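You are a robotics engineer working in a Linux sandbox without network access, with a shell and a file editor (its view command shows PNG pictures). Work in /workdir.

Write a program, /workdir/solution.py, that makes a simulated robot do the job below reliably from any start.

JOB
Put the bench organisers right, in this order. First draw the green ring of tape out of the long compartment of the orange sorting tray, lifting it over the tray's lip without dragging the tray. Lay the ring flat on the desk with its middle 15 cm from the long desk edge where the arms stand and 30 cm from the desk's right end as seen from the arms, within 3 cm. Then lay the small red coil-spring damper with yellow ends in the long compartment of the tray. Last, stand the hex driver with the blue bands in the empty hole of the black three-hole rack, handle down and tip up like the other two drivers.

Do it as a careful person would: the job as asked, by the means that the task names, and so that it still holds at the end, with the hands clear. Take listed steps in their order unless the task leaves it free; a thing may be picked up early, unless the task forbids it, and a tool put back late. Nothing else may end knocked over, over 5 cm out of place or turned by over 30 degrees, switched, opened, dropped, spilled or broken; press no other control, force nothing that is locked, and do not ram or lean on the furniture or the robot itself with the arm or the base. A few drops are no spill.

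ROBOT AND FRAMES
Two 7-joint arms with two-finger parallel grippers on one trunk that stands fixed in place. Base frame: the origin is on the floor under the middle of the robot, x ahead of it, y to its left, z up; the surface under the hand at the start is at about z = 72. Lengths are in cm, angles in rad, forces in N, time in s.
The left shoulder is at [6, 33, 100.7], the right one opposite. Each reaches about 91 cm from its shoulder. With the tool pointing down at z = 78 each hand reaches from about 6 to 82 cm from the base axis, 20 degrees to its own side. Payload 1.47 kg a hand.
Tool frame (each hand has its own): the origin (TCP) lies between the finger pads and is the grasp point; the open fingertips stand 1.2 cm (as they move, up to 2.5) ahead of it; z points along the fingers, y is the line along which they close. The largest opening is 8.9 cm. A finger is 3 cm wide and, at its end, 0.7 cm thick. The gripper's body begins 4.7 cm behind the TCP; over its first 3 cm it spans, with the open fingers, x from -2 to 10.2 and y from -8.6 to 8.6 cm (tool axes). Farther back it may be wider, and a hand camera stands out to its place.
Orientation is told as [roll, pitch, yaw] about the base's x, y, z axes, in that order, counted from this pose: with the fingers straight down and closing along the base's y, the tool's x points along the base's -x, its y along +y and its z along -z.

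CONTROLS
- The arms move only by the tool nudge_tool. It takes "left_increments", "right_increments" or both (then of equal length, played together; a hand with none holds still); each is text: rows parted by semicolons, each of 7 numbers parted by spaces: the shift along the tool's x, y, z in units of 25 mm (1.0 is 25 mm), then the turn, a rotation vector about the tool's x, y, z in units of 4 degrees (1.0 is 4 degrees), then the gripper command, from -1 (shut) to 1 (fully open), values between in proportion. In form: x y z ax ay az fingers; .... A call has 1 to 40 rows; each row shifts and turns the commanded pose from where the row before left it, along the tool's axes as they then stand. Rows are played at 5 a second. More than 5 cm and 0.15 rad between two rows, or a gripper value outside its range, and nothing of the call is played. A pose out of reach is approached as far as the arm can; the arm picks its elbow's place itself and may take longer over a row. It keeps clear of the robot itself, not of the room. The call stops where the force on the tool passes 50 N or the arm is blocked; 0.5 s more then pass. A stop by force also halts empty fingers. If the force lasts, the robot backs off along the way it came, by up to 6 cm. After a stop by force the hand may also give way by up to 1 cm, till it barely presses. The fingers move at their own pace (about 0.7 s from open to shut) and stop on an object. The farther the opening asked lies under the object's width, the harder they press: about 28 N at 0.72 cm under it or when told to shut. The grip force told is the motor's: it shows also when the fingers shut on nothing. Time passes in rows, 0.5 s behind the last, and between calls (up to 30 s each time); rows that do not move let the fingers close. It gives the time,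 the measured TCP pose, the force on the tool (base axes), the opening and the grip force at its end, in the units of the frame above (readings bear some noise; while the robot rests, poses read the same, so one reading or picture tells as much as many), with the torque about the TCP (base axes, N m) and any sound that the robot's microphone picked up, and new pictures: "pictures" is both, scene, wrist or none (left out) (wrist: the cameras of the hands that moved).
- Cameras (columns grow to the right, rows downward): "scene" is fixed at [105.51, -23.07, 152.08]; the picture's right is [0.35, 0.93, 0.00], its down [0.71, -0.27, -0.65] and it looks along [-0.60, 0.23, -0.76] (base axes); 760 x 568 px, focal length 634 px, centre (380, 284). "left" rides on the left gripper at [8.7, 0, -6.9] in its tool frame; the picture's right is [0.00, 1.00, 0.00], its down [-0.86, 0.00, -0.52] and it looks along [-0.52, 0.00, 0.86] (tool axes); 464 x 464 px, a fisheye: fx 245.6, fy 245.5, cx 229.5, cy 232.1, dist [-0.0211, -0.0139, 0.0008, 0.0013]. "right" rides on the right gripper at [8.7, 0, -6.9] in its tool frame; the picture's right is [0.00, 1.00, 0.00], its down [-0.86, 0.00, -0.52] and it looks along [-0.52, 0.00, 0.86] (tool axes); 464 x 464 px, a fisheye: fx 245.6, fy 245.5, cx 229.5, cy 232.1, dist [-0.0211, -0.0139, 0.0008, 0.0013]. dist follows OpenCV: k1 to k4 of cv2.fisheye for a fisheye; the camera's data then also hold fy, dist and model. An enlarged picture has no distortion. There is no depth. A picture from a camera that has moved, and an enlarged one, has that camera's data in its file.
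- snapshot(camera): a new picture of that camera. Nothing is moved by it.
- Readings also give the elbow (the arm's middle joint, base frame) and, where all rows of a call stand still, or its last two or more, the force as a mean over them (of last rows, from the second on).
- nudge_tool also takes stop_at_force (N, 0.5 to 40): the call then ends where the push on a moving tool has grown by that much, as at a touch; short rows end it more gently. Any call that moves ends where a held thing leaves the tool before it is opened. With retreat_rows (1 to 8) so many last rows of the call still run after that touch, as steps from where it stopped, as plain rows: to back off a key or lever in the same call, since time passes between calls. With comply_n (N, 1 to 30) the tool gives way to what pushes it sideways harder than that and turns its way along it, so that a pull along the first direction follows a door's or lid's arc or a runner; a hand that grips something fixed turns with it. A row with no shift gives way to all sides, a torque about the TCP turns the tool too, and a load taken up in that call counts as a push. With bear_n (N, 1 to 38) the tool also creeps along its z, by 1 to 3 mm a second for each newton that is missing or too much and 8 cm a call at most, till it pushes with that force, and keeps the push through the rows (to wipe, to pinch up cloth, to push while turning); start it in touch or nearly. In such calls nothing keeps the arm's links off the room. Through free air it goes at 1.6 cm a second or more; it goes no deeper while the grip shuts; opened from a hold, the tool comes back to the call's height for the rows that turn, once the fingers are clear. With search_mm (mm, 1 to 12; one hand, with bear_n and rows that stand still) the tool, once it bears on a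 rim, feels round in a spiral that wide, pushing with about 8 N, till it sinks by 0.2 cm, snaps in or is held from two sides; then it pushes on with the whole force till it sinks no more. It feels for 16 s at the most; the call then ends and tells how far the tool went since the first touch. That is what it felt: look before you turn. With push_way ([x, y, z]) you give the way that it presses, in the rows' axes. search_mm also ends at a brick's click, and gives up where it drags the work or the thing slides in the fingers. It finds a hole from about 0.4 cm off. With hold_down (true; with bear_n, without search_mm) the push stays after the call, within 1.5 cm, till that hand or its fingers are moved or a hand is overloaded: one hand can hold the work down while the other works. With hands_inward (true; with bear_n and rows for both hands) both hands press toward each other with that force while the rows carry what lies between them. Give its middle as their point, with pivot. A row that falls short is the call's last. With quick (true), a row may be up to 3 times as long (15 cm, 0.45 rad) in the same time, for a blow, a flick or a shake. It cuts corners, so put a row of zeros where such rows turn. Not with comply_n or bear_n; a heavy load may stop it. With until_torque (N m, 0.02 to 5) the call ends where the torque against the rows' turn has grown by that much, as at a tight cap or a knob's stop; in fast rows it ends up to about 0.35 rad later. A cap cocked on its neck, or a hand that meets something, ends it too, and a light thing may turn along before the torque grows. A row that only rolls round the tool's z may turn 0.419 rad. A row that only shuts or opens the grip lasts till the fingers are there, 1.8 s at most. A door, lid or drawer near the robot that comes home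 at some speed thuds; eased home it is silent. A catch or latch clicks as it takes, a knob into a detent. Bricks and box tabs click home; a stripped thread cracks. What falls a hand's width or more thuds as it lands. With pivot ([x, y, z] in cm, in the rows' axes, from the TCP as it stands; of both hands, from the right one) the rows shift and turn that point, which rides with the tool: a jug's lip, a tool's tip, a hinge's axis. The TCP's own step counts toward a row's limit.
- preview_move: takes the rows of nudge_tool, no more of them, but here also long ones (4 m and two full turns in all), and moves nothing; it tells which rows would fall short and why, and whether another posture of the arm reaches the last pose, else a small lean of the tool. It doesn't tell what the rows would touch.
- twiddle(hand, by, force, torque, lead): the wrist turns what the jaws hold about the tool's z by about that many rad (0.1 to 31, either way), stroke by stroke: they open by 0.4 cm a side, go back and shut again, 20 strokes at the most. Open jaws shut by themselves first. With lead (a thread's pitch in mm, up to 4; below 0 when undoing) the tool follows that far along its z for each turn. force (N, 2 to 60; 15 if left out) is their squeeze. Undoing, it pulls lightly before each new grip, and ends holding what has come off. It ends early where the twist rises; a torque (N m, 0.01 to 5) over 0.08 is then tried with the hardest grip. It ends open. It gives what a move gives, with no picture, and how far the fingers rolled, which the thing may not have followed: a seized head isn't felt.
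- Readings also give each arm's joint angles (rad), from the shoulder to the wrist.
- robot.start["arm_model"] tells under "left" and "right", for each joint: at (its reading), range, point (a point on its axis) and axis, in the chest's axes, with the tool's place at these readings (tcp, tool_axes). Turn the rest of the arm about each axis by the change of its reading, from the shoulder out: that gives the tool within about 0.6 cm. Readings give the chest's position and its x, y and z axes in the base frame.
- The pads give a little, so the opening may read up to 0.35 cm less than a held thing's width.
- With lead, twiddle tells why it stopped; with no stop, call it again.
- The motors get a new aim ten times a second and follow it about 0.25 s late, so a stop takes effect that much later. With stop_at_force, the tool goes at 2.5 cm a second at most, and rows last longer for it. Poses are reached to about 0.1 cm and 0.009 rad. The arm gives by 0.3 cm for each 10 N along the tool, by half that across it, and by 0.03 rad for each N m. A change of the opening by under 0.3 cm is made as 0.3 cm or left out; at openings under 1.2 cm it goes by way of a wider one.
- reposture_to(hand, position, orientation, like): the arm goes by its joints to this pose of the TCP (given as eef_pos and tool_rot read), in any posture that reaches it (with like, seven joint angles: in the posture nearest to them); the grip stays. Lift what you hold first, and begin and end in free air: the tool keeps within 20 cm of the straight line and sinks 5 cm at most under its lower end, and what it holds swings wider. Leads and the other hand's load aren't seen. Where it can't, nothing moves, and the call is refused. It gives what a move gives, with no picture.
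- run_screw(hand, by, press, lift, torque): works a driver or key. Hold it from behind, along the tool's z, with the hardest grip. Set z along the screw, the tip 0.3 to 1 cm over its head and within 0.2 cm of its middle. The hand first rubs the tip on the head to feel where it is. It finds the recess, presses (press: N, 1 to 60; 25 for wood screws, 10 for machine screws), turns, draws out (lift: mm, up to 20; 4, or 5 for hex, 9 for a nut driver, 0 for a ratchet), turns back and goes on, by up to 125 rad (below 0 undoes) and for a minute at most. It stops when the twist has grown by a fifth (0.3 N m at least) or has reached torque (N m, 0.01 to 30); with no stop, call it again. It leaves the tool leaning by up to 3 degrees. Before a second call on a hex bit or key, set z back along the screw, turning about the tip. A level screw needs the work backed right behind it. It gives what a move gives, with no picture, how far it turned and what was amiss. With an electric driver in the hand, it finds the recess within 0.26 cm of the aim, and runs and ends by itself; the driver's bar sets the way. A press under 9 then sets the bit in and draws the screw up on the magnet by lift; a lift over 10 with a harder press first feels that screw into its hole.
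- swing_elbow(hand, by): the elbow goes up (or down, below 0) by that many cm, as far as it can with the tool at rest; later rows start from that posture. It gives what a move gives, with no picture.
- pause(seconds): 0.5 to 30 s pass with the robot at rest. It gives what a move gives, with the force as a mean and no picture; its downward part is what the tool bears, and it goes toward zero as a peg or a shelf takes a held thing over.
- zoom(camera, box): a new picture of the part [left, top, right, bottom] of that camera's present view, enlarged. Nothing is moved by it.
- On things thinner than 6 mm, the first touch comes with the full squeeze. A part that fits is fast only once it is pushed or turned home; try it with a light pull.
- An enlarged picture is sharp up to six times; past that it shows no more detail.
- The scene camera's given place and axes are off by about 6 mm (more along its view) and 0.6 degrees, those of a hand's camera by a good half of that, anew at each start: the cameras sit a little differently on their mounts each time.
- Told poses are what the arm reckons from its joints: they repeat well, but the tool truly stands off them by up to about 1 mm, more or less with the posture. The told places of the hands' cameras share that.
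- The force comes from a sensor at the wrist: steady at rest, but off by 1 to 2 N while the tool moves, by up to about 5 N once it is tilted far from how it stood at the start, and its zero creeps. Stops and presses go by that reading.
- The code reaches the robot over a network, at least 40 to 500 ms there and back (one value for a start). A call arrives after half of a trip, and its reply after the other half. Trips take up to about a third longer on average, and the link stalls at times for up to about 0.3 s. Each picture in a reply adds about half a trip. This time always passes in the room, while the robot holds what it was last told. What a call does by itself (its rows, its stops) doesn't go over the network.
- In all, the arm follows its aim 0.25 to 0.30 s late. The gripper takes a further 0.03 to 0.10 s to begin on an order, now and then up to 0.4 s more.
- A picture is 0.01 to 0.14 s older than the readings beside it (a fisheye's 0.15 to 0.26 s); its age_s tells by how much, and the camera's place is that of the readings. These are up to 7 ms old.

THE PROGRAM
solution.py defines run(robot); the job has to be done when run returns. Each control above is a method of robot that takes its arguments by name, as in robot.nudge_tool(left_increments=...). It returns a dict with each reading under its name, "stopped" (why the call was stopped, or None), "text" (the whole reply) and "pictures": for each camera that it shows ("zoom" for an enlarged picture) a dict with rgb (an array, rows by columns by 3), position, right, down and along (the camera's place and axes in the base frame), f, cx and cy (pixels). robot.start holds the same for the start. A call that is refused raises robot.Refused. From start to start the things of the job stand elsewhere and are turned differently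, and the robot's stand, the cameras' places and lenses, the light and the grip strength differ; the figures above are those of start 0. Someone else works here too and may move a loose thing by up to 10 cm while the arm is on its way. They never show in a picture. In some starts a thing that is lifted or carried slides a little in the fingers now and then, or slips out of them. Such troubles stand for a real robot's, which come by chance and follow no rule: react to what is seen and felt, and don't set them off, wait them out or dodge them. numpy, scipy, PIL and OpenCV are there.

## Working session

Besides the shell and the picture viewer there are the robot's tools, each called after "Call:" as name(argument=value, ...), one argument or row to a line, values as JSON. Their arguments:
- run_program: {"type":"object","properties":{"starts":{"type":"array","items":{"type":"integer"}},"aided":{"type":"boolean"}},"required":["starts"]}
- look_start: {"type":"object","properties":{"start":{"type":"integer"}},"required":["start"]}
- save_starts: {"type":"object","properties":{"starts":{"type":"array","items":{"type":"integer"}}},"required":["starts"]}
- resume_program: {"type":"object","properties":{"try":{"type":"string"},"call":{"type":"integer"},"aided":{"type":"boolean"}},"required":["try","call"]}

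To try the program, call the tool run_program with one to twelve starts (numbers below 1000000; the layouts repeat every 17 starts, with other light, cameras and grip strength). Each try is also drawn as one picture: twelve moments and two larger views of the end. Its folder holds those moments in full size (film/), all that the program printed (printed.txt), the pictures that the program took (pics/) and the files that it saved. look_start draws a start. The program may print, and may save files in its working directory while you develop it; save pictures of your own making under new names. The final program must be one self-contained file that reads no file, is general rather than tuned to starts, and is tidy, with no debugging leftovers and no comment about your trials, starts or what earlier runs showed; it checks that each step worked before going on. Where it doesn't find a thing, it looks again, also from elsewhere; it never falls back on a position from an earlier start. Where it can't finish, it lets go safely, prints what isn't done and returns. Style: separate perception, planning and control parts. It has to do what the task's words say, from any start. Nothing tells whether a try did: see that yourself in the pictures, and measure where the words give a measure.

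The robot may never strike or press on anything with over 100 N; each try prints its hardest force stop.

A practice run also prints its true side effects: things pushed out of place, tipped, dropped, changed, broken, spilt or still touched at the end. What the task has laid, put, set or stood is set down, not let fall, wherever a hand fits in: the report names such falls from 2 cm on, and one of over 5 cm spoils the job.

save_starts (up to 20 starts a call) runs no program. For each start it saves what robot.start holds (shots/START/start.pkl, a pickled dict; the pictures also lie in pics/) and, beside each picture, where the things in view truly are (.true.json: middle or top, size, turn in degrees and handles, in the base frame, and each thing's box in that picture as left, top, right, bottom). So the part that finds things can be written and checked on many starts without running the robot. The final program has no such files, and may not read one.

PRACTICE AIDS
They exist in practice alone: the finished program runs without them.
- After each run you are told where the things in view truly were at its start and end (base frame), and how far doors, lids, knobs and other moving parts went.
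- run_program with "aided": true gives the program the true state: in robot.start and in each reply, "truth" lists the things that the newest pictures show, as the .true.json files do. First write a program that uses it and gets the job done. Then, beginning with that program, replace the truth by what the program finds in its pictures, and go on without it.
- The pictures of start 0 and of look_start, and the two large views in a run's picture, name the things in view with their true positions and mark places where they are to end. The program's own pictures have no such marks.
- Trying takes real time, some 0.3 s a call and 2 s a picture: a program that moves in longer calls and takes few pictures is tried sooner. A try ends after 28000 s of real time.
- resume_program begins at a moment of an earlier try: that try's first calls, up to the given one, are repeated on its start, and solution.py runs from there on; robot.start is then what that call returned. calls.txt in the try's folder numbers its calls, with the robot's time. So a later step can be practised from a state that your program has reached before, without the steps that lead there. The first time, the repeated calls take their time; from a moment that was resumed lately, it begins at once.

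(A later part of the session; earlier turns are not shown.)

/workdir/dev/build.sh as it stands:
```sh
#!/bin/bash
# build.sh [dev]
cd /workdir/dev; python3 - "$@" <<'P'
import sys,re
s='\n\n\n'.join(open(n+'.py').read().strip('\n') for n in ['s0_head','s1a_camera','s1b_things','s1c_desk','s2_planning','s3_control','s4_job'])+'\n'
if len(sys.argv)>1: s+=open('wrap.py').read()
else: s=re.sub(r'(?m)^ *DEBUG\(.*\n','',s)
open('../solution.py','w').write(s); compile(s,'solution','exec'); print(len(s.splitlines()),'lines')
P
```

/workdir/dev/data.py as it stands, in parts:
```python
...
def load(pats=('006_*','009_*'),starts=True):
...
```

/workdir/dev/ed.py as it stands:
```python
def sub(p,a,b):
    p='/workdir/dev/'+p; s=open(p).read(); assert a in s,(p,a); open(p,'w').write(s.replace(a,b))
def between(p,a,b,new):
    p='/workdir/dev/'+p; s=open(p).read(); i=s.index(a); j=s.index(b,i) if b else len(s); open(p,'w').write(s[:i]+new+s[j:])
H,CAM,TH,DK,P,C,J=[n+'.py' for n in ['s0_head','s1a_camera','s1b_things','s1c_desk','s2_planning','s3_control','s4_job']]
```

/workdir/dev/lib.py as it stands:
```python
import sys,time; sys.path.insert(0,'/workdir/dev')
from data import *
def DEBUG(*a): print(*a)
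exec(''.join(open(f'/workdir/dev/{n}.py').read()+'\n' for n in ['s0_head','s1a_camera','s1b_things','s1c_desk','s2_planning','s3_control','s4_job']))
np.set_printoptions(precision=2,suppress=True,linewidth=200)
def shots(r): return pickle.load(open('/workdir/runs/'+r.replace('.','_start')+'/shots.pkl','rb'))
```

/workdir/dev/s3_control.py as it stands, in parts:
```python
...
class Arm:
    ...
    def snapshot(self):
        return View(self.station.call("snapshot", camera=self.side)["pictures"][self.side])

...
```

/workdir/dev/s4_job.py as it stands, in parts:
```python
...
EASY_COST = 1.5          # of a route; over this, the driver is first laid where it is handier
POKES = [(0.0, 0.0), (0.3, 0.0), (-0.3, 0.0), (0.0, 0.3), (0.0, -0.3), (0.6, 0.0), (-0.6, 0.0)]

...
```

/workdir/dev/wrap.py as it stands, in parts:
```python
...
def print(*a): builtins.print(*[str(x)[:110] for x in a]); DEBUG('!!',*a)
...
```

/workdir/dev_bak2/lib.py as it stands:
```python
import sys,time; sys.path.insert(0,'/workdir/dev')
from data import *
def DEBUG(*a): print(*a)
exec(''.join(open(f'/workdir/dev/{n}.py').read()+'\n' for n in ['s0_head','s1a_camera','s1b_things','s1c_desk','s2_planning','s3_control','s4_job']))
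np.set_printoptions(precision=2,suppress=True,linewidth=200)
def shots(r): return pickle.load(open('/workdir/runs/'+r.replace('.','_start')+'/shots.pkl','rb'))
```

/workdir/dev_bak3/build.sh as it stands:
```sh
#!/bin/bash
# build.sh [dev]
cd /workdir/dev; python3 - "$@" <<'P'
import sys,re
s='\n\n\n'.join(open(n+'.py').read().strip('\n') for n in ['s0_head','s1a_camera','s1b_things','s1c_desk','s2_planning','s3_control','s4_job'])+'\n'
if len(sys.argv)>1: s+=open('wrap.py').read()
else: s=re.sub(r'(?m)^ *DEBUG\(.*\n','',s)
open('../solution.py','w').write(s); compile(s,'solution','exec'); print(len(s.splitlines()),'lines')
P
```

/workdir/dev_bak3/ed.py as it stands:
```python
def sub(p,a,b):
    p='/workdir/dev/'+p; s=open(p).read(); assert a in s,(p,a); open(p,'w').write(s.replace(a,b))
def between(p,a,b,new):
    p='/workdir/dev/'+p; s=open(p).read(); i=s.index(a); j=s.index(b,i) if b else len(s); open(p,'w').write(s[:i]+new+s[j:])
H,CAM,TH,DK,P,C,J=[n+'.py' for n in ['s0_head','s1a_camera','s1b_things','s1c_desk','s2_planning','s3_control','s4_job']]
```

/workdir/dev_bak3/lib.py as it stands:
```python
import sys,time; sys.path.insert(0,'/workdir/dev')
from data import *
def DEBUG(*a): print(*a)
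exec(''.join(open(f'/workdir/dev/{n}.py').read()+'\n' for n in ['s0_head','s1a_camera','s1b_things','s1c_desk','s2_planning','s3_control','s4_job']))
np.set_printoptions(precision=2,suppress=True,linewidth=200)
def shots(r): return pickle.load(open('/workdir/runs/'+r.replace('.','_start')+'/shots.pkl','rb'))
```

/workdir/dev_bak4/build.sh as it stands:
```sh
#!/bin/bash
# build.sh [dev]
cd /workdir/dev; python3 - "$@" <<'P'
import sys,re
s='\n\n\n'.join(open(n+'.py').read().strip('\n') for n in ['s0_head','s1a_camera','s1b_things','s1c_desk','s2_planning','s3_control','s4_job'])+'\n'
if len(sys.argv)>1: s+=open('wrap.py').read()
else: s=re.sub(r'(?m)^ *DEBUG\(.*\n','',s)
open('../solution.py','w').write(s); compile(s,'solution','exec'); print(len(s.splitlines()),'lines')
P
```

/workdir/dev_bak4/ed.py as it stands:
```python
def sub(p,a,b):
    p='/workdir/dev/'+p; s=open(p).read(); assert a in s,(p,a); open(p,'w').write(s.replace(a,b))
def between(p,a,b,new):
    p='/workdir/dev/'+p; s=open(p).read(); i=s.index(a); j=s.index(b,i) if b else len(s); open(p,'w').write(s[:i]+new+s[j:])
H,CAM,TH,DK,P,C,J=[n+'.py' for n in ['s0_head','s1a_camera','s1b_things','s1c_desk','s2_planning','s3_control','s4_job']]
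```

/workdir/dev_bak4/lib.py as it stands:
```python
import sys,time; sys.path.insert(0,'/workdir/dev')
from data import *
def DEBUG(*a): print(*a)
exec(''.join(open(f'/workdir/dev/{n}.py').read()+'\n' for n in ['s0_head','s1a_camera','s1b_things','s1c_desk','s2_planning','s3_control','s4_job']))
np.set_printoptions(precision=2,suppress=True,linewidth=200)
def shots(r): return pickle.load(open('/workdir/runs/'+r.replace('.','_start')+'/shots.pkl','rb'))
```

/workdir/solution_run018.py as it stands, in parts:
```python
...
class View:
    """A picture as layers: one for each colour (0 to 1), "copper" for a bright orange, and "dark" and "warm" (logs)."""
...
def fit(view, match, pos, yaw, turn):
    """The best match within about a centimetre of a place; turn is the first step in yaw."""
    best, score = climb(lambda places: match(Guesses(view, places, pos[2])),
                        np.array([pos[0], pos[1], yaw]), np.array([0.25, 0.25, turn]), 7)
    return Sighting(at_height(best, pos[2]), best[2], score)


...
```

View /workdir/view/a.jpg

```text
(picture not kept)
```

```bash
cd /workdir; cp solution_v5.py solution.py; cat dev/s1c_desk.py
```

```text
# ======================================================================================
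# Perception: the desk's edges, and the driver's seat in the fingers
# ======================================================================================

@dataclass(frozen=True, eq=False)
class Desk:
    corner: np.ndarray      # where the edge at the robot meets the right end
    yaw: float              # from that edge across the desk

    def point(self, from_edge, from_end):
        return self.corner + from_edge * heading(self.yaw) + from_end * heading(self.yaw + np.pi / 2)


def floor_borders(view, step=0.4):
    """Points at desk height where the desk's own hue gives way to the warmer floor.

    Each comes with its slope toward the floor, and with how steeply it is seen: a slanting view places it less well.
    """
    area = lattice(np.arange(8.0, 120.0, step), np.arange(-110.0, 110.0, step), DESK_Z)
    sight = view.camera.position - area
    steepness = sight[..., 2] / np.linalg.norm(sight, axis=-1)
    pixels = view.camera.project(area)
    in_view = np.all((pixels > 3) & (pixels + 4 < view.camera.size), axis=-1)
    clear = cv2.erode((in_view & (view.sample("dark", area) < 3.0)).astype(np.uint8), np.ones((3, 3))) > 0
    warmth = cv2.GaussianBlur(view.sample("warm", area), (0, 0), 1.0)
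    floor = ramp(warmth - np.percentile(warmth[in_view & (steepness > 0.8)], 30), 0.0, 0.35)
    slope = np.stack(np.gradient(floor), axis=-1) * step
    border = clear & (np.linalg.norm(slope, axis=-1) > 0.05 * step)
    return area[border][:, :2], slope[border], steepness[border]


def longest_edge(borders, outward, least):
    """The best straight border that faces outward, at an offset over the least.

    Returns its offset, its length, and the length of the steeply seen part, by which the offset is measured.
    """
    points, slopes, steepness = borders
    normal = heading(outward)[:2]
    weight, offset = slopes @ normal, points @ normal
    weight *= np.abs(weight) > 0.85 * np.linalg.norm(slopes, axis=1)
    bins = np.arange(least, least + 110.0, 0.2)
    lengths, steep = (np.convolve(np.histogram(offset, bins, weights=weights)[0], np.hanning(13), "same")
                      for weights in (weight.clip(0.0), weight * ramp(steepness, 0.65, 0.85)))
    best = np.argmax(steep * (np.abs(bins[:-1] - bins[np.argmax(lengths)]) < 3.0))
    return bins[best] + 0.1, lengths.max(), steep[best]


def find_desk(views, on_desk):
    """The desk that holds a point, from its long edge on the robot's side and its right end; None if unclear."""
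    borders = [np.concatenate(part) for part in zip(*map(floor_borders, views))]
    best, best_length = None, 0.0
    for yaw in np.radians(np.arange(-70.0, 70.0, 0.5)):
        back, right = heading(yaw + np.pi), heading(yaw - np.pi / 2)
        edge, edge_length, edge_steep = longest_edge(borders, yaw + np.pi, on_desk @ back + 4.0)
        end, end_length, end_steep = longest_edge(borders, yaw - np.pi / 2, on_desk @ right + 4.0)
        if edge < 0 and 2 * edge_length + end_length > best_length:
            best_length = 2 * edge_length + end_length
            sure = min(edge_steep, end_steep) > 4.5
            best = Desk(at_height(edge * back + end * right, DESK_Z), yaw) if sure else None
    return best


def driver_profile(views, seats):
    """The colours along the held driver, as read at each seat and scaled for correlation.

    A seat is the x and z of the driver's middle and the angle of its axis, in the tool's frame.
    The views, one of the shaft and one of the handle, are in that frame too.
    """
    x, z, angle = np.reshape(seats, (-1, 3)).T[..., None]

    def stretch(view, layer, middle, half, across, radius):
        along, side, _ = lattice(middle + np.arange(-half, half, 0.05), across).reshape(-1, 3).T
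        out = np.sqrt(np.clip(radius ** 2 - side ** 2, 0.0, None))
        points = np.stack([x + along * np.cos(angle) + out * np.sin(angle), side + 0 * x,
                           z + along * np.sin(angle) - out * np.cos(angle)], axis=-1)
        return view.sample(layer, points).reshape(len(x), -1, len(across))

    def shaft(middle, half):
        copper = stretch(views[0], "copper", middle, half, np.linspace(-1.1, 1.1, 23), 0.0)
        ridge = np.clip(copper[..., 3:-3] - np.maximum(copper[..., :-6], copper[..., 6:]), 0.0, None)
        return np.minimum(ridge[np.arange(len(x)), :, ridge.sum(axis=1).argmax(axis=1)], 0.25)

    def bands(middle, half):
        return stretch(views[1], "blue", middle, half, np.linspace(-0.4, 0.4, 9), DRIVER_RADIUS).mean(axis=2)

    parts = [shaft(DRIVER_LENGTH / 2, 0.8), shaft(DRIVER_SHAFT, 1.0),
             bands(DRIVER_TOP_BAND - 0.3, 1.4), bands(DRIVER_END_BANDS, 1.5)]
    parts = [part - part.mean(axis=1, keepdims=True) for part in parts]
    return np.hstack([part / (np.linalg.norm(part, axis=1, keepdims=True) + 1e-3) for part in parts]) / 2


def follow_seat(profile, views, seat):
    """The seat near this one at which the views show the driver's known profile, and how well (1 at best)."""
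    def score(seats):
        return driver_profile(views, seats) @ profile - 0.02 * (seats[:, 1] - seat[1]) ** 2

    starts = seat + np.array([[x, z, turn] for x in np.arange(-2.1, 2.2, 0.3) for z in (-0.3, 0.0, 0.3)
                              for turn in np.arange(-0.3, 0.31, 0.03)])
    climbs = [climb(score, start, np.array([0.1, 0.1, 0.012]), 7) for start in starts[np.argsort(-score(starts))[:4]]]
    return max(climbs, key=itemgetter(1))
```

```bash
cd /workdir; cat > solution.py <<'E'
import numpy as np
from scipy.spatial.transform import Rotation
def run(robot):
    r=dict(robot.start); r.update(robot.snapshot(camera='right'))
    print(r['right_eef_pos'],r['right_tool_rot'],r['right_width'],r['right_ft_force'],r['right_wrist_torque'])
    A=Rotation.from_euler('xyz',r['right_tool_rot']).as_matrix()@np.diag([-1,1,-1.]); print(A.round(3))
    for t in r['truth']:
        if any(k in t['name'] for k in ('blue','hole','rack')):
            print({k:v for k,v in t.items() if k!='box'}, np.round(A.T@(np.array(t.get('centre',t.get('top')))-r['right_eef_pos']),2))
E
cd dev; cat > t_hole314.py <<'E'
from lib import *
import json,cv2
def pic(n):
    p='/workdir/runs/030_start314159/pics/'+n; d=json.load(open(p+'.json')); d['rgb']=cv2.imread(p+'.png')[...,::-1].copy(); return d
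for n in ('067_zoom','075_zoom'):
    d=pic(n); 
    if 'position' not in d: print(d.keys()); break
    s=fit(View(d),match_square,np.array([63,-28.8,77.]),-np.pi/2,0.01); print(s.pos,np.degrees(s.yaw),s.score,d['position'])
E
python3 t_hole314.py
```

```text
[ 62.58 -28.73  77.  ] -89.53833352699539 0.7928531765937805 [62.2, -28.77, 103.92]
[ 62.91 -29.02  77.  ] -89.43254259970243 0.7661694884300232 [62.3, -28.47, 103.97]
```

Call:
resume_program(
  try="030_start314159",
  call=93,
  aided=true,
)

```text
start 314159: the program ran to its end; ended at 173 s after 1 calls; force stops 0; side effects: driver blue is still touched; picture: runs/032_start314159/film.png
truly, at the start (base frame, cm): insulating tape middle [38.7, 10.0, 73.3], turned -90.0 degrees; desk front top [32.0, 38.0, 72.0], turned -90.0 degrees; spare damper middle [37.6, 52.3, 72.7], turned -162.0 degrees; sorting tray top [38.7, 10.0, 72.4], turned -90.0 degrees; blue banded hex driver middle [30.4, -22.0, 72.8], turned -90.0 degrees; left rack hole top [63.0, -28.8, 72.4], turned -90.0 degrees; bottle cap middle [62.5, -19.0, 82.7], turned -90.0 degrees; cleaning toothbrush middle [48.5, -20.0, 72.8], turned -87.0 degrees; dusting brush middle [53.0, -20.0, 72.8], turned -82.0 degrees; shock oil bottle middle [62.5, -19.0, 77.6], turned -90.0 degrees; red banded hex driver middle [63.0, -32.0, 80.8], turned -90.0 degrees; silver banded hex driver middle [63.0, -35.2, 80.8], turned -90.0 degrees; driver rack middle [63.0, -32.0, 74.5], turned -90.0 degrees; sponge middle [53.0, -1.0, 73.6]; kitchen scale tare button middle [68.4, -15.5, 73.9], slid to -0.0 (shut 0.0, open 0.2); rod end middle [33.1, 13.5, 72.6], turned -100.0 degrees
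truly, at the end (base frame, cm): insulating tape middle [33.1, -9.8, 72.9], turned -90.0 degrees; desk front top [32.0, 38.0, 72.0], turned -90.0 degrees; spare damper middle [38.7, 9.6, 73.1], turned -91.0 degrees; sorting tray top [38.7, 10.0, 72.4], turned -90.0 degrees; blue banded hex driver middle [62.8, -29.0, 85.4], turned 71.0 degrees; left rack hole top [63.0, -28.8, 72.4], turned -90.0 degrees; red banded hex driver middle [63.0, -32.0, 80.8], turned -90.0 degrees; bottle cap middle [62.5, -19.0, 82.7], turned -90.0 degrees; silver banded hex driver middle [63.0, -35.2, 80.8], turned -90.0 degrees; driver rack middle [63.0, -32.0, 74.5], turned -90.0 degrees; shock oil bottle middle [62.5, -19.0, 77.6], turned -90.0 degrees; dusting brush middle [53.0, -20.0, 72.8], turned -82.0 degrees; kitchen scale tare button middle [68.4, -15.5, 73.9], slid to -0.0 (shut 0.0, open 0.2); cleaning toothbrush middle [48.5, -20.0, 72.8], turned -87.0 degrees; kitchen scale middle [77.0, -10.0, 72.9], turned -90.0 degrees; sponge middle [53.0, -1.0, 73.6]
truly, parts that move: kitchen scale tare button slides from 0 (shut) to 2 (open) mm: -0 at the start, -0 to -0 on the way, -0 at the end
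[60.77, -28.32, 85.09] [0.004, 1.312, 2.834] 1.65 [1.4, 0.0, 0.0] [-0.02, -0.02, -0.07]
[[ 0.244 -0.306  0.92 ]
 [-0.077 -0.952 -0.296]
 [ 0.967  0.001 -0.256]]
{'name': 'blue banded hex driver', 'centre': [62.8, -29.0, 85.4], 'size': [1.6, 1.6, 16.8], 'yaw': 71.0, 'tilt': 0, 'foot_top_z': [77.0, 93.8]} [0.85 0.03 1.99]
{'name': 'left rack hole', 'top': [63.0, -28.8, 72.4], 'size': [2.1, 2.1], 'yaw': -90.0} [-11.69  -0.24   5.44]
{'name': 'driver rack', 'centre': [63.0, -32.0, 74.5], 'size': [10.0, 4.0, 5.0], 'yaw': -90.0, 'tilt': 0, 'foot_top_z': [72.0, 77.0]} [-9.41  2.81  5.85]
```

```bash
cd /workdir; cp solution_v5.py solution.py; grep -h "poke" runs/0[12]*/log.txt | awk '{print $2,$3, ($NF+0>1.4 || $(NF-1)+0>1.4)?"miss":"in"}' | sort | uniq -c; grep -h "hole \[" runs/0[12]*/log.txt | sed 's/.*err//' | grep -v False | tr -d '[]' | awk '{n++; sx+=$1; sy+=$2; qx+=$1*$1; qy+=$2*$2; if($1*$1>mx)mx=$1*$1; if($2*$2>my)my=$2*$2} END{print n,sx/n,sy/n,sqrt(qx/n),sqrt(qy/n),sqrt(mx),sqrt(my)}'
```

```text
      1 -0.3 0.0 in
      1 -0.3 0.0 miss
      1 -0.6 0.0 miss
      1 0.0 -0.3 miss
     28 0.0 0.0 in
      3 0.0 0.0 miss
      1 0.0 0.3 miss
      1 0.3 0.0 in
      2 0.3 0.0 miss
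      1 0.6 0.0 miss
40 -0.0155 -0.029 0.0814248 0.0605392 0.2 0.15
```

```bash
cd /workdir/dev; cat > t_which.py <<'E'
import glob,json,sys,numpy as np
for d in sorted(glob.glob(sys.argv[1])):
    o=[]
    for f in sorted(glob.glob(d+'/pics/*_left.json')+glob.glob(d+'/pics/*_right.json')):
        j=json.load(open(f)); p=j['position']; a=j['along']
        if p[2]<90 and a[2]>-1.1:
            o.append(f"{f.split('/')[-1][:5]}({p[0]:.0f},{p[1]:.0f},{p[2]:.0f}|{np.degrees(np.arccos(-a[2])):.0f})")
    print(d.split('/')[-1],' '.join(o[:7]))
E
python3 t_which.py '/workdir/runs/029*'; python3 t_which.py '/workdir/runs/030*'
```

```text
029_start53 016_r(35,10,84|31) 043_l(37,43,84|31) 051_l(44,1,85|31) 084_r(26,-22,89|46) 086_r(26,-22,82|46) 091_r(26,-22,79|46)
029_start54 020_r(35,15,84|31) 049_l(41,28,84|31) 059_l(43,6,85|31) 096_r(26,-16,88|46) 098_r(26,-17,82|46) 103_r(26,-17,79|46) 120_l(26,-18,89|46)
029_start55 021_r(30,10,84|31) 047_l(40,28,84|31) 055_l(39,1,85|31) 088_r(21,-21,88|46) 090_r(21,-22,82|46) 095_r(21,-22,79|46)
029_start56 017_r(35,15,84|31) 044_l(44,20,84|31) 052_l(44,7,85|31) 092_r(26,-17,88|46) 094_r(26,-17,82|46) 099_r(26,-17,79|46)
029_start57 018_l(30,10,84|31) 041_l(32,23,84|31) 049_l(39,1,85|31) 082_r(21,-22,89|46) 084_r(21,-22,82|46) 089_r(21,-22,79|46)
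029_start58 020_r(30,15,84|31) 046_l(42,23,84|31) 053_l(39,6,85|31) 087_r(20,-17,88|46) 089_r(20,-17,82|46) 106_r(26,-27,84|31) 127_l(23,-18,89|46)
029_start59 014_l(30,10,84|31) 038_l(35,21,89|45) 040_l(35,22,82|45) 042_l(35,22,82|45) 050_l(39,-1,83|46) 056_l(39,-1,88|46) 078_r(20,-23,89|46)
029_start60 018_r(30,10,84|31) 048_r(38,27,84|31) 056_r(39,19,85|31) 088_l(21,-22,89|46) 090_l(21,-22,82|46) 095_l(22,-22,79|46)
029_start68 022_l(35,5,84|31) 046_l(46,28,84|32) 054_l(44,-4,85|31) 089_r(25,-27,89|46) 092_r(26,-27,82|46) 097_r(26,-27,79|46)
029_start69 026_r(35,10,84|31) 053_l(30,-0,84|31) 061_l(44,1,85|31) 094_r(25,-22,89|46) 096_r(26,-22,82|46) 101_r(26,-22,79|46)
030_start123456 021_r(35,10,84|31) 049_l(37,44,84|31) 057_l(44,1,85|31) 094_r(26,-23,88|46) 096_r(26,-22,82|46) 101_r(26,-22,79|46)
030_start20417 020_l(35,5,84|31) 043_l(45,28,84|31) 051_l(44,-3,85|31) 103_r(25,-26,89|46) 105_r(26,-27,82|46) 110_r(26,-27,79|46)
030_start314159 020_r(30,10,84|31) 048_l(46,54,84|31) 056_l(39,18,85|31) 090_r(20,-22,89|46) 093_r(20,-22,82|46) 098_r(20,-22,79|46) 214_r(24,-23,84|31)
030_start650002 018_r(30,15,84|31) 044_l(42,23,84|31) 051_l(39,5,85|31) 085_r(21,-19,88|46) 087_r(21,-17,82|46) 092_r(21,-17,79|46)
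030_start78 028_l(30,-0,85|31) 050_l(27,21,88|51) 053_l(27,22,81|51) 061_l(40,-12,82|51) 067_l(39,-11,88|51) 114_r(42,-32,84|31) 134_r(26,-32,88|46)
030_start79 017_r(35,15,84|31) 044_l(39,38,84|31) 052_l(44,6,85|31) 085_r(26,-16,89|46) 087_r(25,-17,82|46) 092_r(25,-17,79|46)
030_start80 019_r(30,15,84|31) 044_l(31,49,89|45) 046_l(32,47,82|45) 055_l(39,26,83|45) 061_l(39,26,89|45) 087_r(20,-16,89|46) 089_r(21,-17,82|46)
030_start81 016_l(30,5,84|31) 042_l(27,30,84|31) 050_l(38,13,85|31) 080_r(42,-27,84|31) 103_l(25,-26,89|46) 106_l(25,-27,82|46) 110_l(25,-27,79|46)
030_start82 018_l(76,9,84|31) 045_l(79,36,84|31) 054_l(64,8,85|32) 082_r(35,4,88|46) 084_r(35,5,82|46) 089_r(35,5,79|46) 111_r(61,-4,89|46)
030_start83 016_r(30,15,84|31) 043_l(48,28,84|31) 051_l(39,5,85|31) 084_r(20,-17,89|46) 086_r(20,-17,82|46) 091_r(20,-17,79|46)
030_start84 018_r(30,10,84|31) 047_l(46,55,84|31) 055_l(39,18,85|31) 089_r(21,-22,89|46) 092_r(21,-22,82|46) 096_r(21,-22,79|46) 120_r(40,-11,88|46)
030_start909091 021_r(30,10,84|31) 050_l(46,55,84|31) 058_l(39,19,85|31) 092_r(21,-21,89|46) 094_r(21,-22,82|46) 099_r(21,-22,79|46)
```

```bash
cd /workdir/dev; python3 - <<'E'
from ed import *
sub(J,"POKES = [(0.0, 0.0), (0.3, 0.0), (-0.3, 0.0), (0.0, 0.3), (0.0, -0.3), (0.6, 0.0), (-0.6, 0.0)]",
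"""POKES = 0.32 * np.array([(0, 0), (1, 0), (-1, 0), (0, 1), (0, -1),      # at the hole: ahead of the hand, and aside
                         (1, 1), (-1, -1), (1, -1), (-1, 1), (2, 0), (-2, 0)])""")
E
./build.sh dev
```

```text
1602 lines
```

Call:
run_program(
  starts=[123456,54,314159],
  aided=true,
)

```text
start 123456: the program ran to its end; ended at 196 s after 113 calls; force stops 0; side effects: none; picture: runs/033_start123456/film.png
truly, at the start (base frame, cm): insulating tape middle [43.7, 10.0, 73.3], turned -90.0 degrees; desk front top [37.0, 38.0, 72.0], turned -90.0 degrees; spare damper middle [37.1, 52.1, 72.7], turned -93.0 degrees; sorting tray top [43.7, 10.0, 72.4], turned -90.0 degrees; blue banded hex driver middle [35.4, -22.0, 72.8], turned -90.0 degrees; left rack hole top [68.0, -28.8, 72.4], turned -90.0 degrees; bottle cap middle [67.5, -19.0, 82.7], turned -90.0 degrees; shock oil bottle middle [67.5, -19.0, 77.6], turned -90.0 degrees; dusting brush middle [58.0, -20.0, 72.8], turned -82.0 degrees; cleaning toothbrush middle [53.5, -20.0, 72.8], turned -87.0 degrees; red banded hex driver middle [68.0, -32.0, 80.8], turned -90.0 degrees; sponge middle [58.0, -1.0, 73.6]; kitchen scale tare button middle [73.4, -15.5, 73.9], slid to -0.0 (shut 0.0, open 0.2); silver banded hex driver middle [68.0, -35.2, 80.8], turned -90.0 degrees; driver rack middle [68.0, -32.0, 74.5], turned -90.0 degrees; measuring cup middle [67.5, 2.5, 75.0], turned -90.0 degrees
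truly, at the end (base frame, cm): insulating tape middle [38.2, -10.3, 72.9], turned -88.0 degrees; desk front top [37.0, 38.0, 72.0], turned -90.0 degrees; spare damper middle [44.0, 9.7, 73.1], turned -90.0 degrees; sorting tray top [43.7, 10.0, 72.4], turned -90.0 degrees; blue banded hex driver middle [67.9, -28.9, 80.8], turned 74.0 degrees; left rack hole top [68.0, -28.8, 72.4], turned -90.0 degrees; large sealing ring middle [58.6, 66.3, 72.9], turned -90.0 degrees; small sealing ring middle [60.9, 66.5, 73.0], turned -89.0 degrees
truly, parts that move: kitchen scale tare button slides from 0 (shut) to 2 (open) mm: -0 at the start, -0 to -0 on the way, -0 at the end; charger start button slides from 0 (shut) to 2 (open) mm: -0 at the start, -0 to -0 on the way, -0 at the end; charger mode dial turns from -35 (shut) to 35 (open) degrees: 35 at the start, 35 to 35 on the way, 35 at the end
All three steps are done.

start 54: the program ran to its end; ended at 198 s after 114 calls; force stops 0; side effects: none; picture: runs/033_start54/film.png
truly, at the start (base frame, cm): insulating tape middle [43.7, 15.0, 73.3], turned -90.0 degrees; desk front top [37.0, 43.0, 72.0], turned -90.0 degrees; spare damper middle [32.5, 28.2, 72.7], turned 178.0 degrees; sorting tray top [43.7, 15.0, 72.4], turned -90.0 degrees; blue banded hex driver middle [35.4, -17.0, 72.8], turned -90.0 degrees; left rack hole top [68.0, -23.8, 72.4], turned -90.0 degrees; bottle cap middle [67.5, -14.0, 82.7], turned -90.0 degrees; dusting brush middle [58.0, -15.0, 72.8], turned -82.0 degrees; cleaning toothbrush middle [53.5, -15.0, 72.8], turned -87.0 degrees; shock oil bottle middle [67.5, -14.0, 77.6], turned -90.0 degrees; sorting tray middle [40.0, 15.0, 73.1], turned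 -90.0 degrees; rod end middle [38.1, 18.5, 72.6], turned -100.0 degrees; red banded hex driver middle [68.0, -27.0, 80.8], turned -90.0 degrees; rod end middle [37.5, 17.1, 72.6], turned -15.0 degrees; ball bearing middle [38.0, 12.2, 72.6], turned -90.0 degrees; rod end middle [35.2, 19.0, 72.6], turned -70.0 degrees
truly, at the end (base frame, cm): insulating tape middle [38.0, -4.4, 72.9], turned -90.0 degrees; desk front top [37.0, 43.0, 72.0], turned -90.0 degrees; spare damper middle [43.5, 15.2, 73.1], turned 90.0 degrees; sorting tray top [43.8, 14.9, 72.4], turned -90.0 degrees; blue banded hex driver middle [67.9, -23.7, 80.8], turned 75.0 degrees; left rack hole top [68.0, -23.8, 72.4], turned -90.0 degrees; wheel nut middle [56.6, 39.3, 72.7], turned -90.0 degrees; wheel nut middle [56.6, 37.6, 72.7], turned -70.0 degrees; parts dish middle [57.5, 38.4, 72.8], turned -90.0 degrees; wheel nut middle [58.4, 39.3, 72.7], turned -50.0 degrees; large sealing ring middle [58.6, 71.3, 72.9], turned -90.0 degrees; wheel nut middle [58.4, 37.6, 72.7], turned -30.0 degrees
truly, parts that move: kitchen scale tare button slides from 0 (shut) to 2 (open) mm: -0 at the start, -0 to -0 on the way, -0 at the end; charger start button slides from 0 (shut) to 2 (open) mm: -0 at the start, -0 to -0 on the way, -0 at the end
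All three steps are done.

start 314159: the program ran to its end; ended at 209 s after 113 calls; force stops 0; side effects: none; picture: runs/033_start314159/film.png
truly, at the start (base frame, cm): insulating tape middle [38.7, 10.0, 73.3], turned -90.0 degrees; desk front top [32.0, 38.0, 72.0], turned -90.0 degrees; spare damper middle [37.6, 52.3, 72.7], turned -162.0 degrees; sorting tray top [38.7, 10.0, 72.4], turned -90.0 degrees; blue banded hex driver middle [30.4, -22.0, 72.8], turned -90.0 degrees; left rack hole top [63.0, -28.8, 72.4], turned -90.0 degrees; bottle cap middle [62.5, -19.0, 82.7], turned -90.0 degrees; cleaning toothbrush middle [48.5, -20.0, 72.8], turned -87.0 degrees; dusting brush middle [53.0, -20.0, 72.8], turned -82.0 degrees; shock oil bottle middle [62.5, -19.0, 77.6], turned -90.0 degrees; red banded hex driver middle [63.0, -32.0, 80.8], turned -90.0 degrees; silver banded hex driver middle [63.0, -35.2, 80.8], turned -90.0 degrees; driver rack middle [63.0, -32.0, 74.5], turned -90.0 degrees; sponge middle [53.0, -1.0, 73.6]; kitchen scale tare button middle [68.4, -15.5, 73.9], slid to -0.0 (shut 0.0, open 0.2); rod end middle [33.1, 13.5, 72.6], turned -100.0 degrees
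truly, at the end (base frame, cm): insulating tape middle [33.1, -9.7, 72.9], turned -90.0 degrees; desk front top [32.0, 38.0, 72.0], turned -90.0 degrees; spare damper middle [38.7, 9.7, 73.1], turned -91.0 degrees; sorting tray top [38.7, 10.0, 72.4], turned -90.0 degrees; blue banded hex driver middle [62.8, -28.9, 80.8], turned 73.0 degrees; left rack hole top [62.9, -28.8, 72.4], turned -90.0 degrees; large sealing ring middle [53.6, 66.3, 72.9], turned -90.0 degrees; socket spanner middle [57.1, 69.7, 73.2], turned -125.0 degrees; wheel nut middle [51.6, 34.3, 72.7], turned -90.0 degrees; motor mount middle [55.0, 73.1, 73.2], turned -110.0 degrees; bag zip strip middle [61.1, 58.5, 72.5], turned -90.0 degrees; wheel nut middle [51.6, 32.6, 72.7], turned -70.0 degrees; wheel nut middle [53.4, 34.3, 72.7], turned -50.0 degrees; parts dish middle [52.5, 33.4, 72.8], turned -90.0 degrees; wheel nut middle [53.4, 32.6, 72.7], turned -30.0 degrees; foam tape pad middle [55.5, 77.9, 73.2], turned -118.0 degrees
truly, parts that move: kitchen scale tare button slides from 0 (shut) to 2 (open) mm: -0 at the start, -0 to -0 on the way, -0 at the end; charger start button slides from 0 (shut) to 2 (open) mm: -0 at the start, -0 to -0 on the way, -0 at the end; charger mode dial turns from -35 (shut) to 35 (open) degrees: 35 at the start, 35 to 35 on the way, 35 at the end
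All three steps are done.
```

```bash
cd /workdir/runs; for d in 033*; do echo == $d; grep -E "insp.*tape|\*|!!|poke|hole \[|lay_tape/(take/(set|feel)|lift)" $d/log.txt | head -24 | sed -E 's/\[[^]]*\] ([0-9.]+ [0-9.]+ lay)/\1/' | cut -c1-140; done
```

```text
== 033_start123456
   insp 10 green tape ring 1.0 [43.7   9.49 74.1 ] 250.4 err [ 0.   -0.51]
   insp 11 green tape ring 1.0 [43.76  9.61 74.1 ] 250.4 err [ 0.06 -0.39]
nud r [43.8  9.5 74.8] 8.0 29.0 lay_tape/take/feel 
nud r [43.8  9.5 74.9] 6.2 30.4 lay_tape/take/set_fingers 
   *held insulating tape [ 0.07 -0.04  1.58] -90.0 0 6.2 30.4
nud r [43.8  9.5 78.2] 6.2 32.0 lay_tape/lift/move 
   *moved insulating tape [ 38.2 -10.4  76.7] -90.0 -> [ 38.2 -10.3  72.9] -88.0 0 lay_tape/lay/feel 40.0
   *held spare damper [0.65 0.1  2.01] -92.0 1 1.36 68.9
   hole [ 67.9  -28.92  77.  ] 271.238 err [-0.1  -0.12]
   *held blue banded hex driver [1.02 0.06 1.98] -89.0 90 1.64 136.3
   poke 0.0 0.0 [0.04 0.03 0.24]
   !! All three steps are done.
== 033_start314159
   insp 7 green tape ring 1.0 [38.53  9.74 74.1 ] 223.6 err [-0.17 -0.26]
   insp 8 green tape ring 1.0 [38.6   9.83 74.1 ] 223.6 err [-0.1  -0.17]
nud r [38.6  9.8 74.8] 8.0 26.4 lay_tape/take/feel 
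nud r [38.6  9.8 74.9] 6.21 27.8 lay_tape/take/set_fingers 
   *held insulating tape [-0.06 -0.01  1.5 ] -90.0 0 6.21 27.8
nud r [38.6  9.9 78.2] 6.21 29.5 lay_tape/lift/move 
   *held spare damper [-0.08 -0.06  2.06] -165.0 0 1.36 70.6
   hole [ 62.76 -28.86  77.  ] 269.558 err [-0.24 -0.06]
   *held blue banded hex driver [0.73 0.04 2.05] -90.0 90 1.65 139.3
   poke 0.0 0.0 [ 0.06 -0.03  0.31]
   !! All three steps are done.
== 033_start54
   insp 9 green tape ring 1.0 [44.1 15.1 74.1] 115.8 err [0.4 0.1]
   insp 10 green tape ring 0.998 [43.92 15.14 74.1 ] 115.8 err [0.22 0.14]
nud r [43.8 15.1 74.9] 8.0 28.0 lay_tape/take/feel 
nud r [43.8 15.1 75. ] 6.2 29.4 lay_tape/take/set_fingers 
   *held insulating tape [0.05 0.01 1.55] -90.0 0 6.2 29.4
nud r [43.8 15.  78.1] 6.2 31.0 lay_tape/lift/move 
   *held spare damper [ 0.19 -0.02  1.88] 179.0 2 1.35 70.3
   *held spare damper [ 0.2  -0.02  2.1 ] 90.0 0 1.35 79.9
   hole [ 67.91 -23.7   77.  ] 271.447 err [-0.09  0.1 ]
   *held blue banded hex driver [1.47 0.01 1.82] -91.0 90 1.65 137.3
   poke 0.0 0.0 [ 0.08 -0.02 -0.34]
   !! All three steps are done.
```

```bash
cd /workdir/dev && cat build.sh && ./build.sh && cd .. && wc solution.py solution_v5.py && diff solution.py solution_v5.py; awk 'length>120' solution.py | wc -l; grep -n -i "debug\|truth\|open(" solution.py
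```

```text
#!/bin/bash
# build.sh [dev]
cd /workdir/dev; python3 - "$@" <<'P'
import sys,re
s='\n\n\n'.join(open(n+'.py').read().strip('\n') for n in ['s0_head','s1a_camera','s1b_things','s1c_desk','s2_planning','s3_control','s4_job'])+'\n'
if len(sys.argv)>1: s+=open('wrap.py').read()
else: s=re.sub(r'(?m)^ *DEBUG\(.*\n','',s)
open('../solution.py','w').write(s); compile(s,'solution','exec'); print(len(s.splitlines()),'lines')
P
1529 lines
  1529   8228  71676 solution.py
  1528   8208  71577 solution_v5.py
  3057  16436 143253 total
1240,1241c1240
< POKES = 0.32 * np.array([(0, 0), (1, 0), (-1, 0), (0, 1), (0, -1),      # at the hole: ahead of the hand, and aside
<                          (1, 1), (-1, -1), (1, -1), (-1, 1), (2, 0), (-2, 0)])
---
> POKES = [(0.0, 0.0), (0.3, 0.0), (-0.3, 0.0), (0.0, 0.3), (0.0, -0.3), (0.6, 0.0), (-0.6, 0.0)]
0
```

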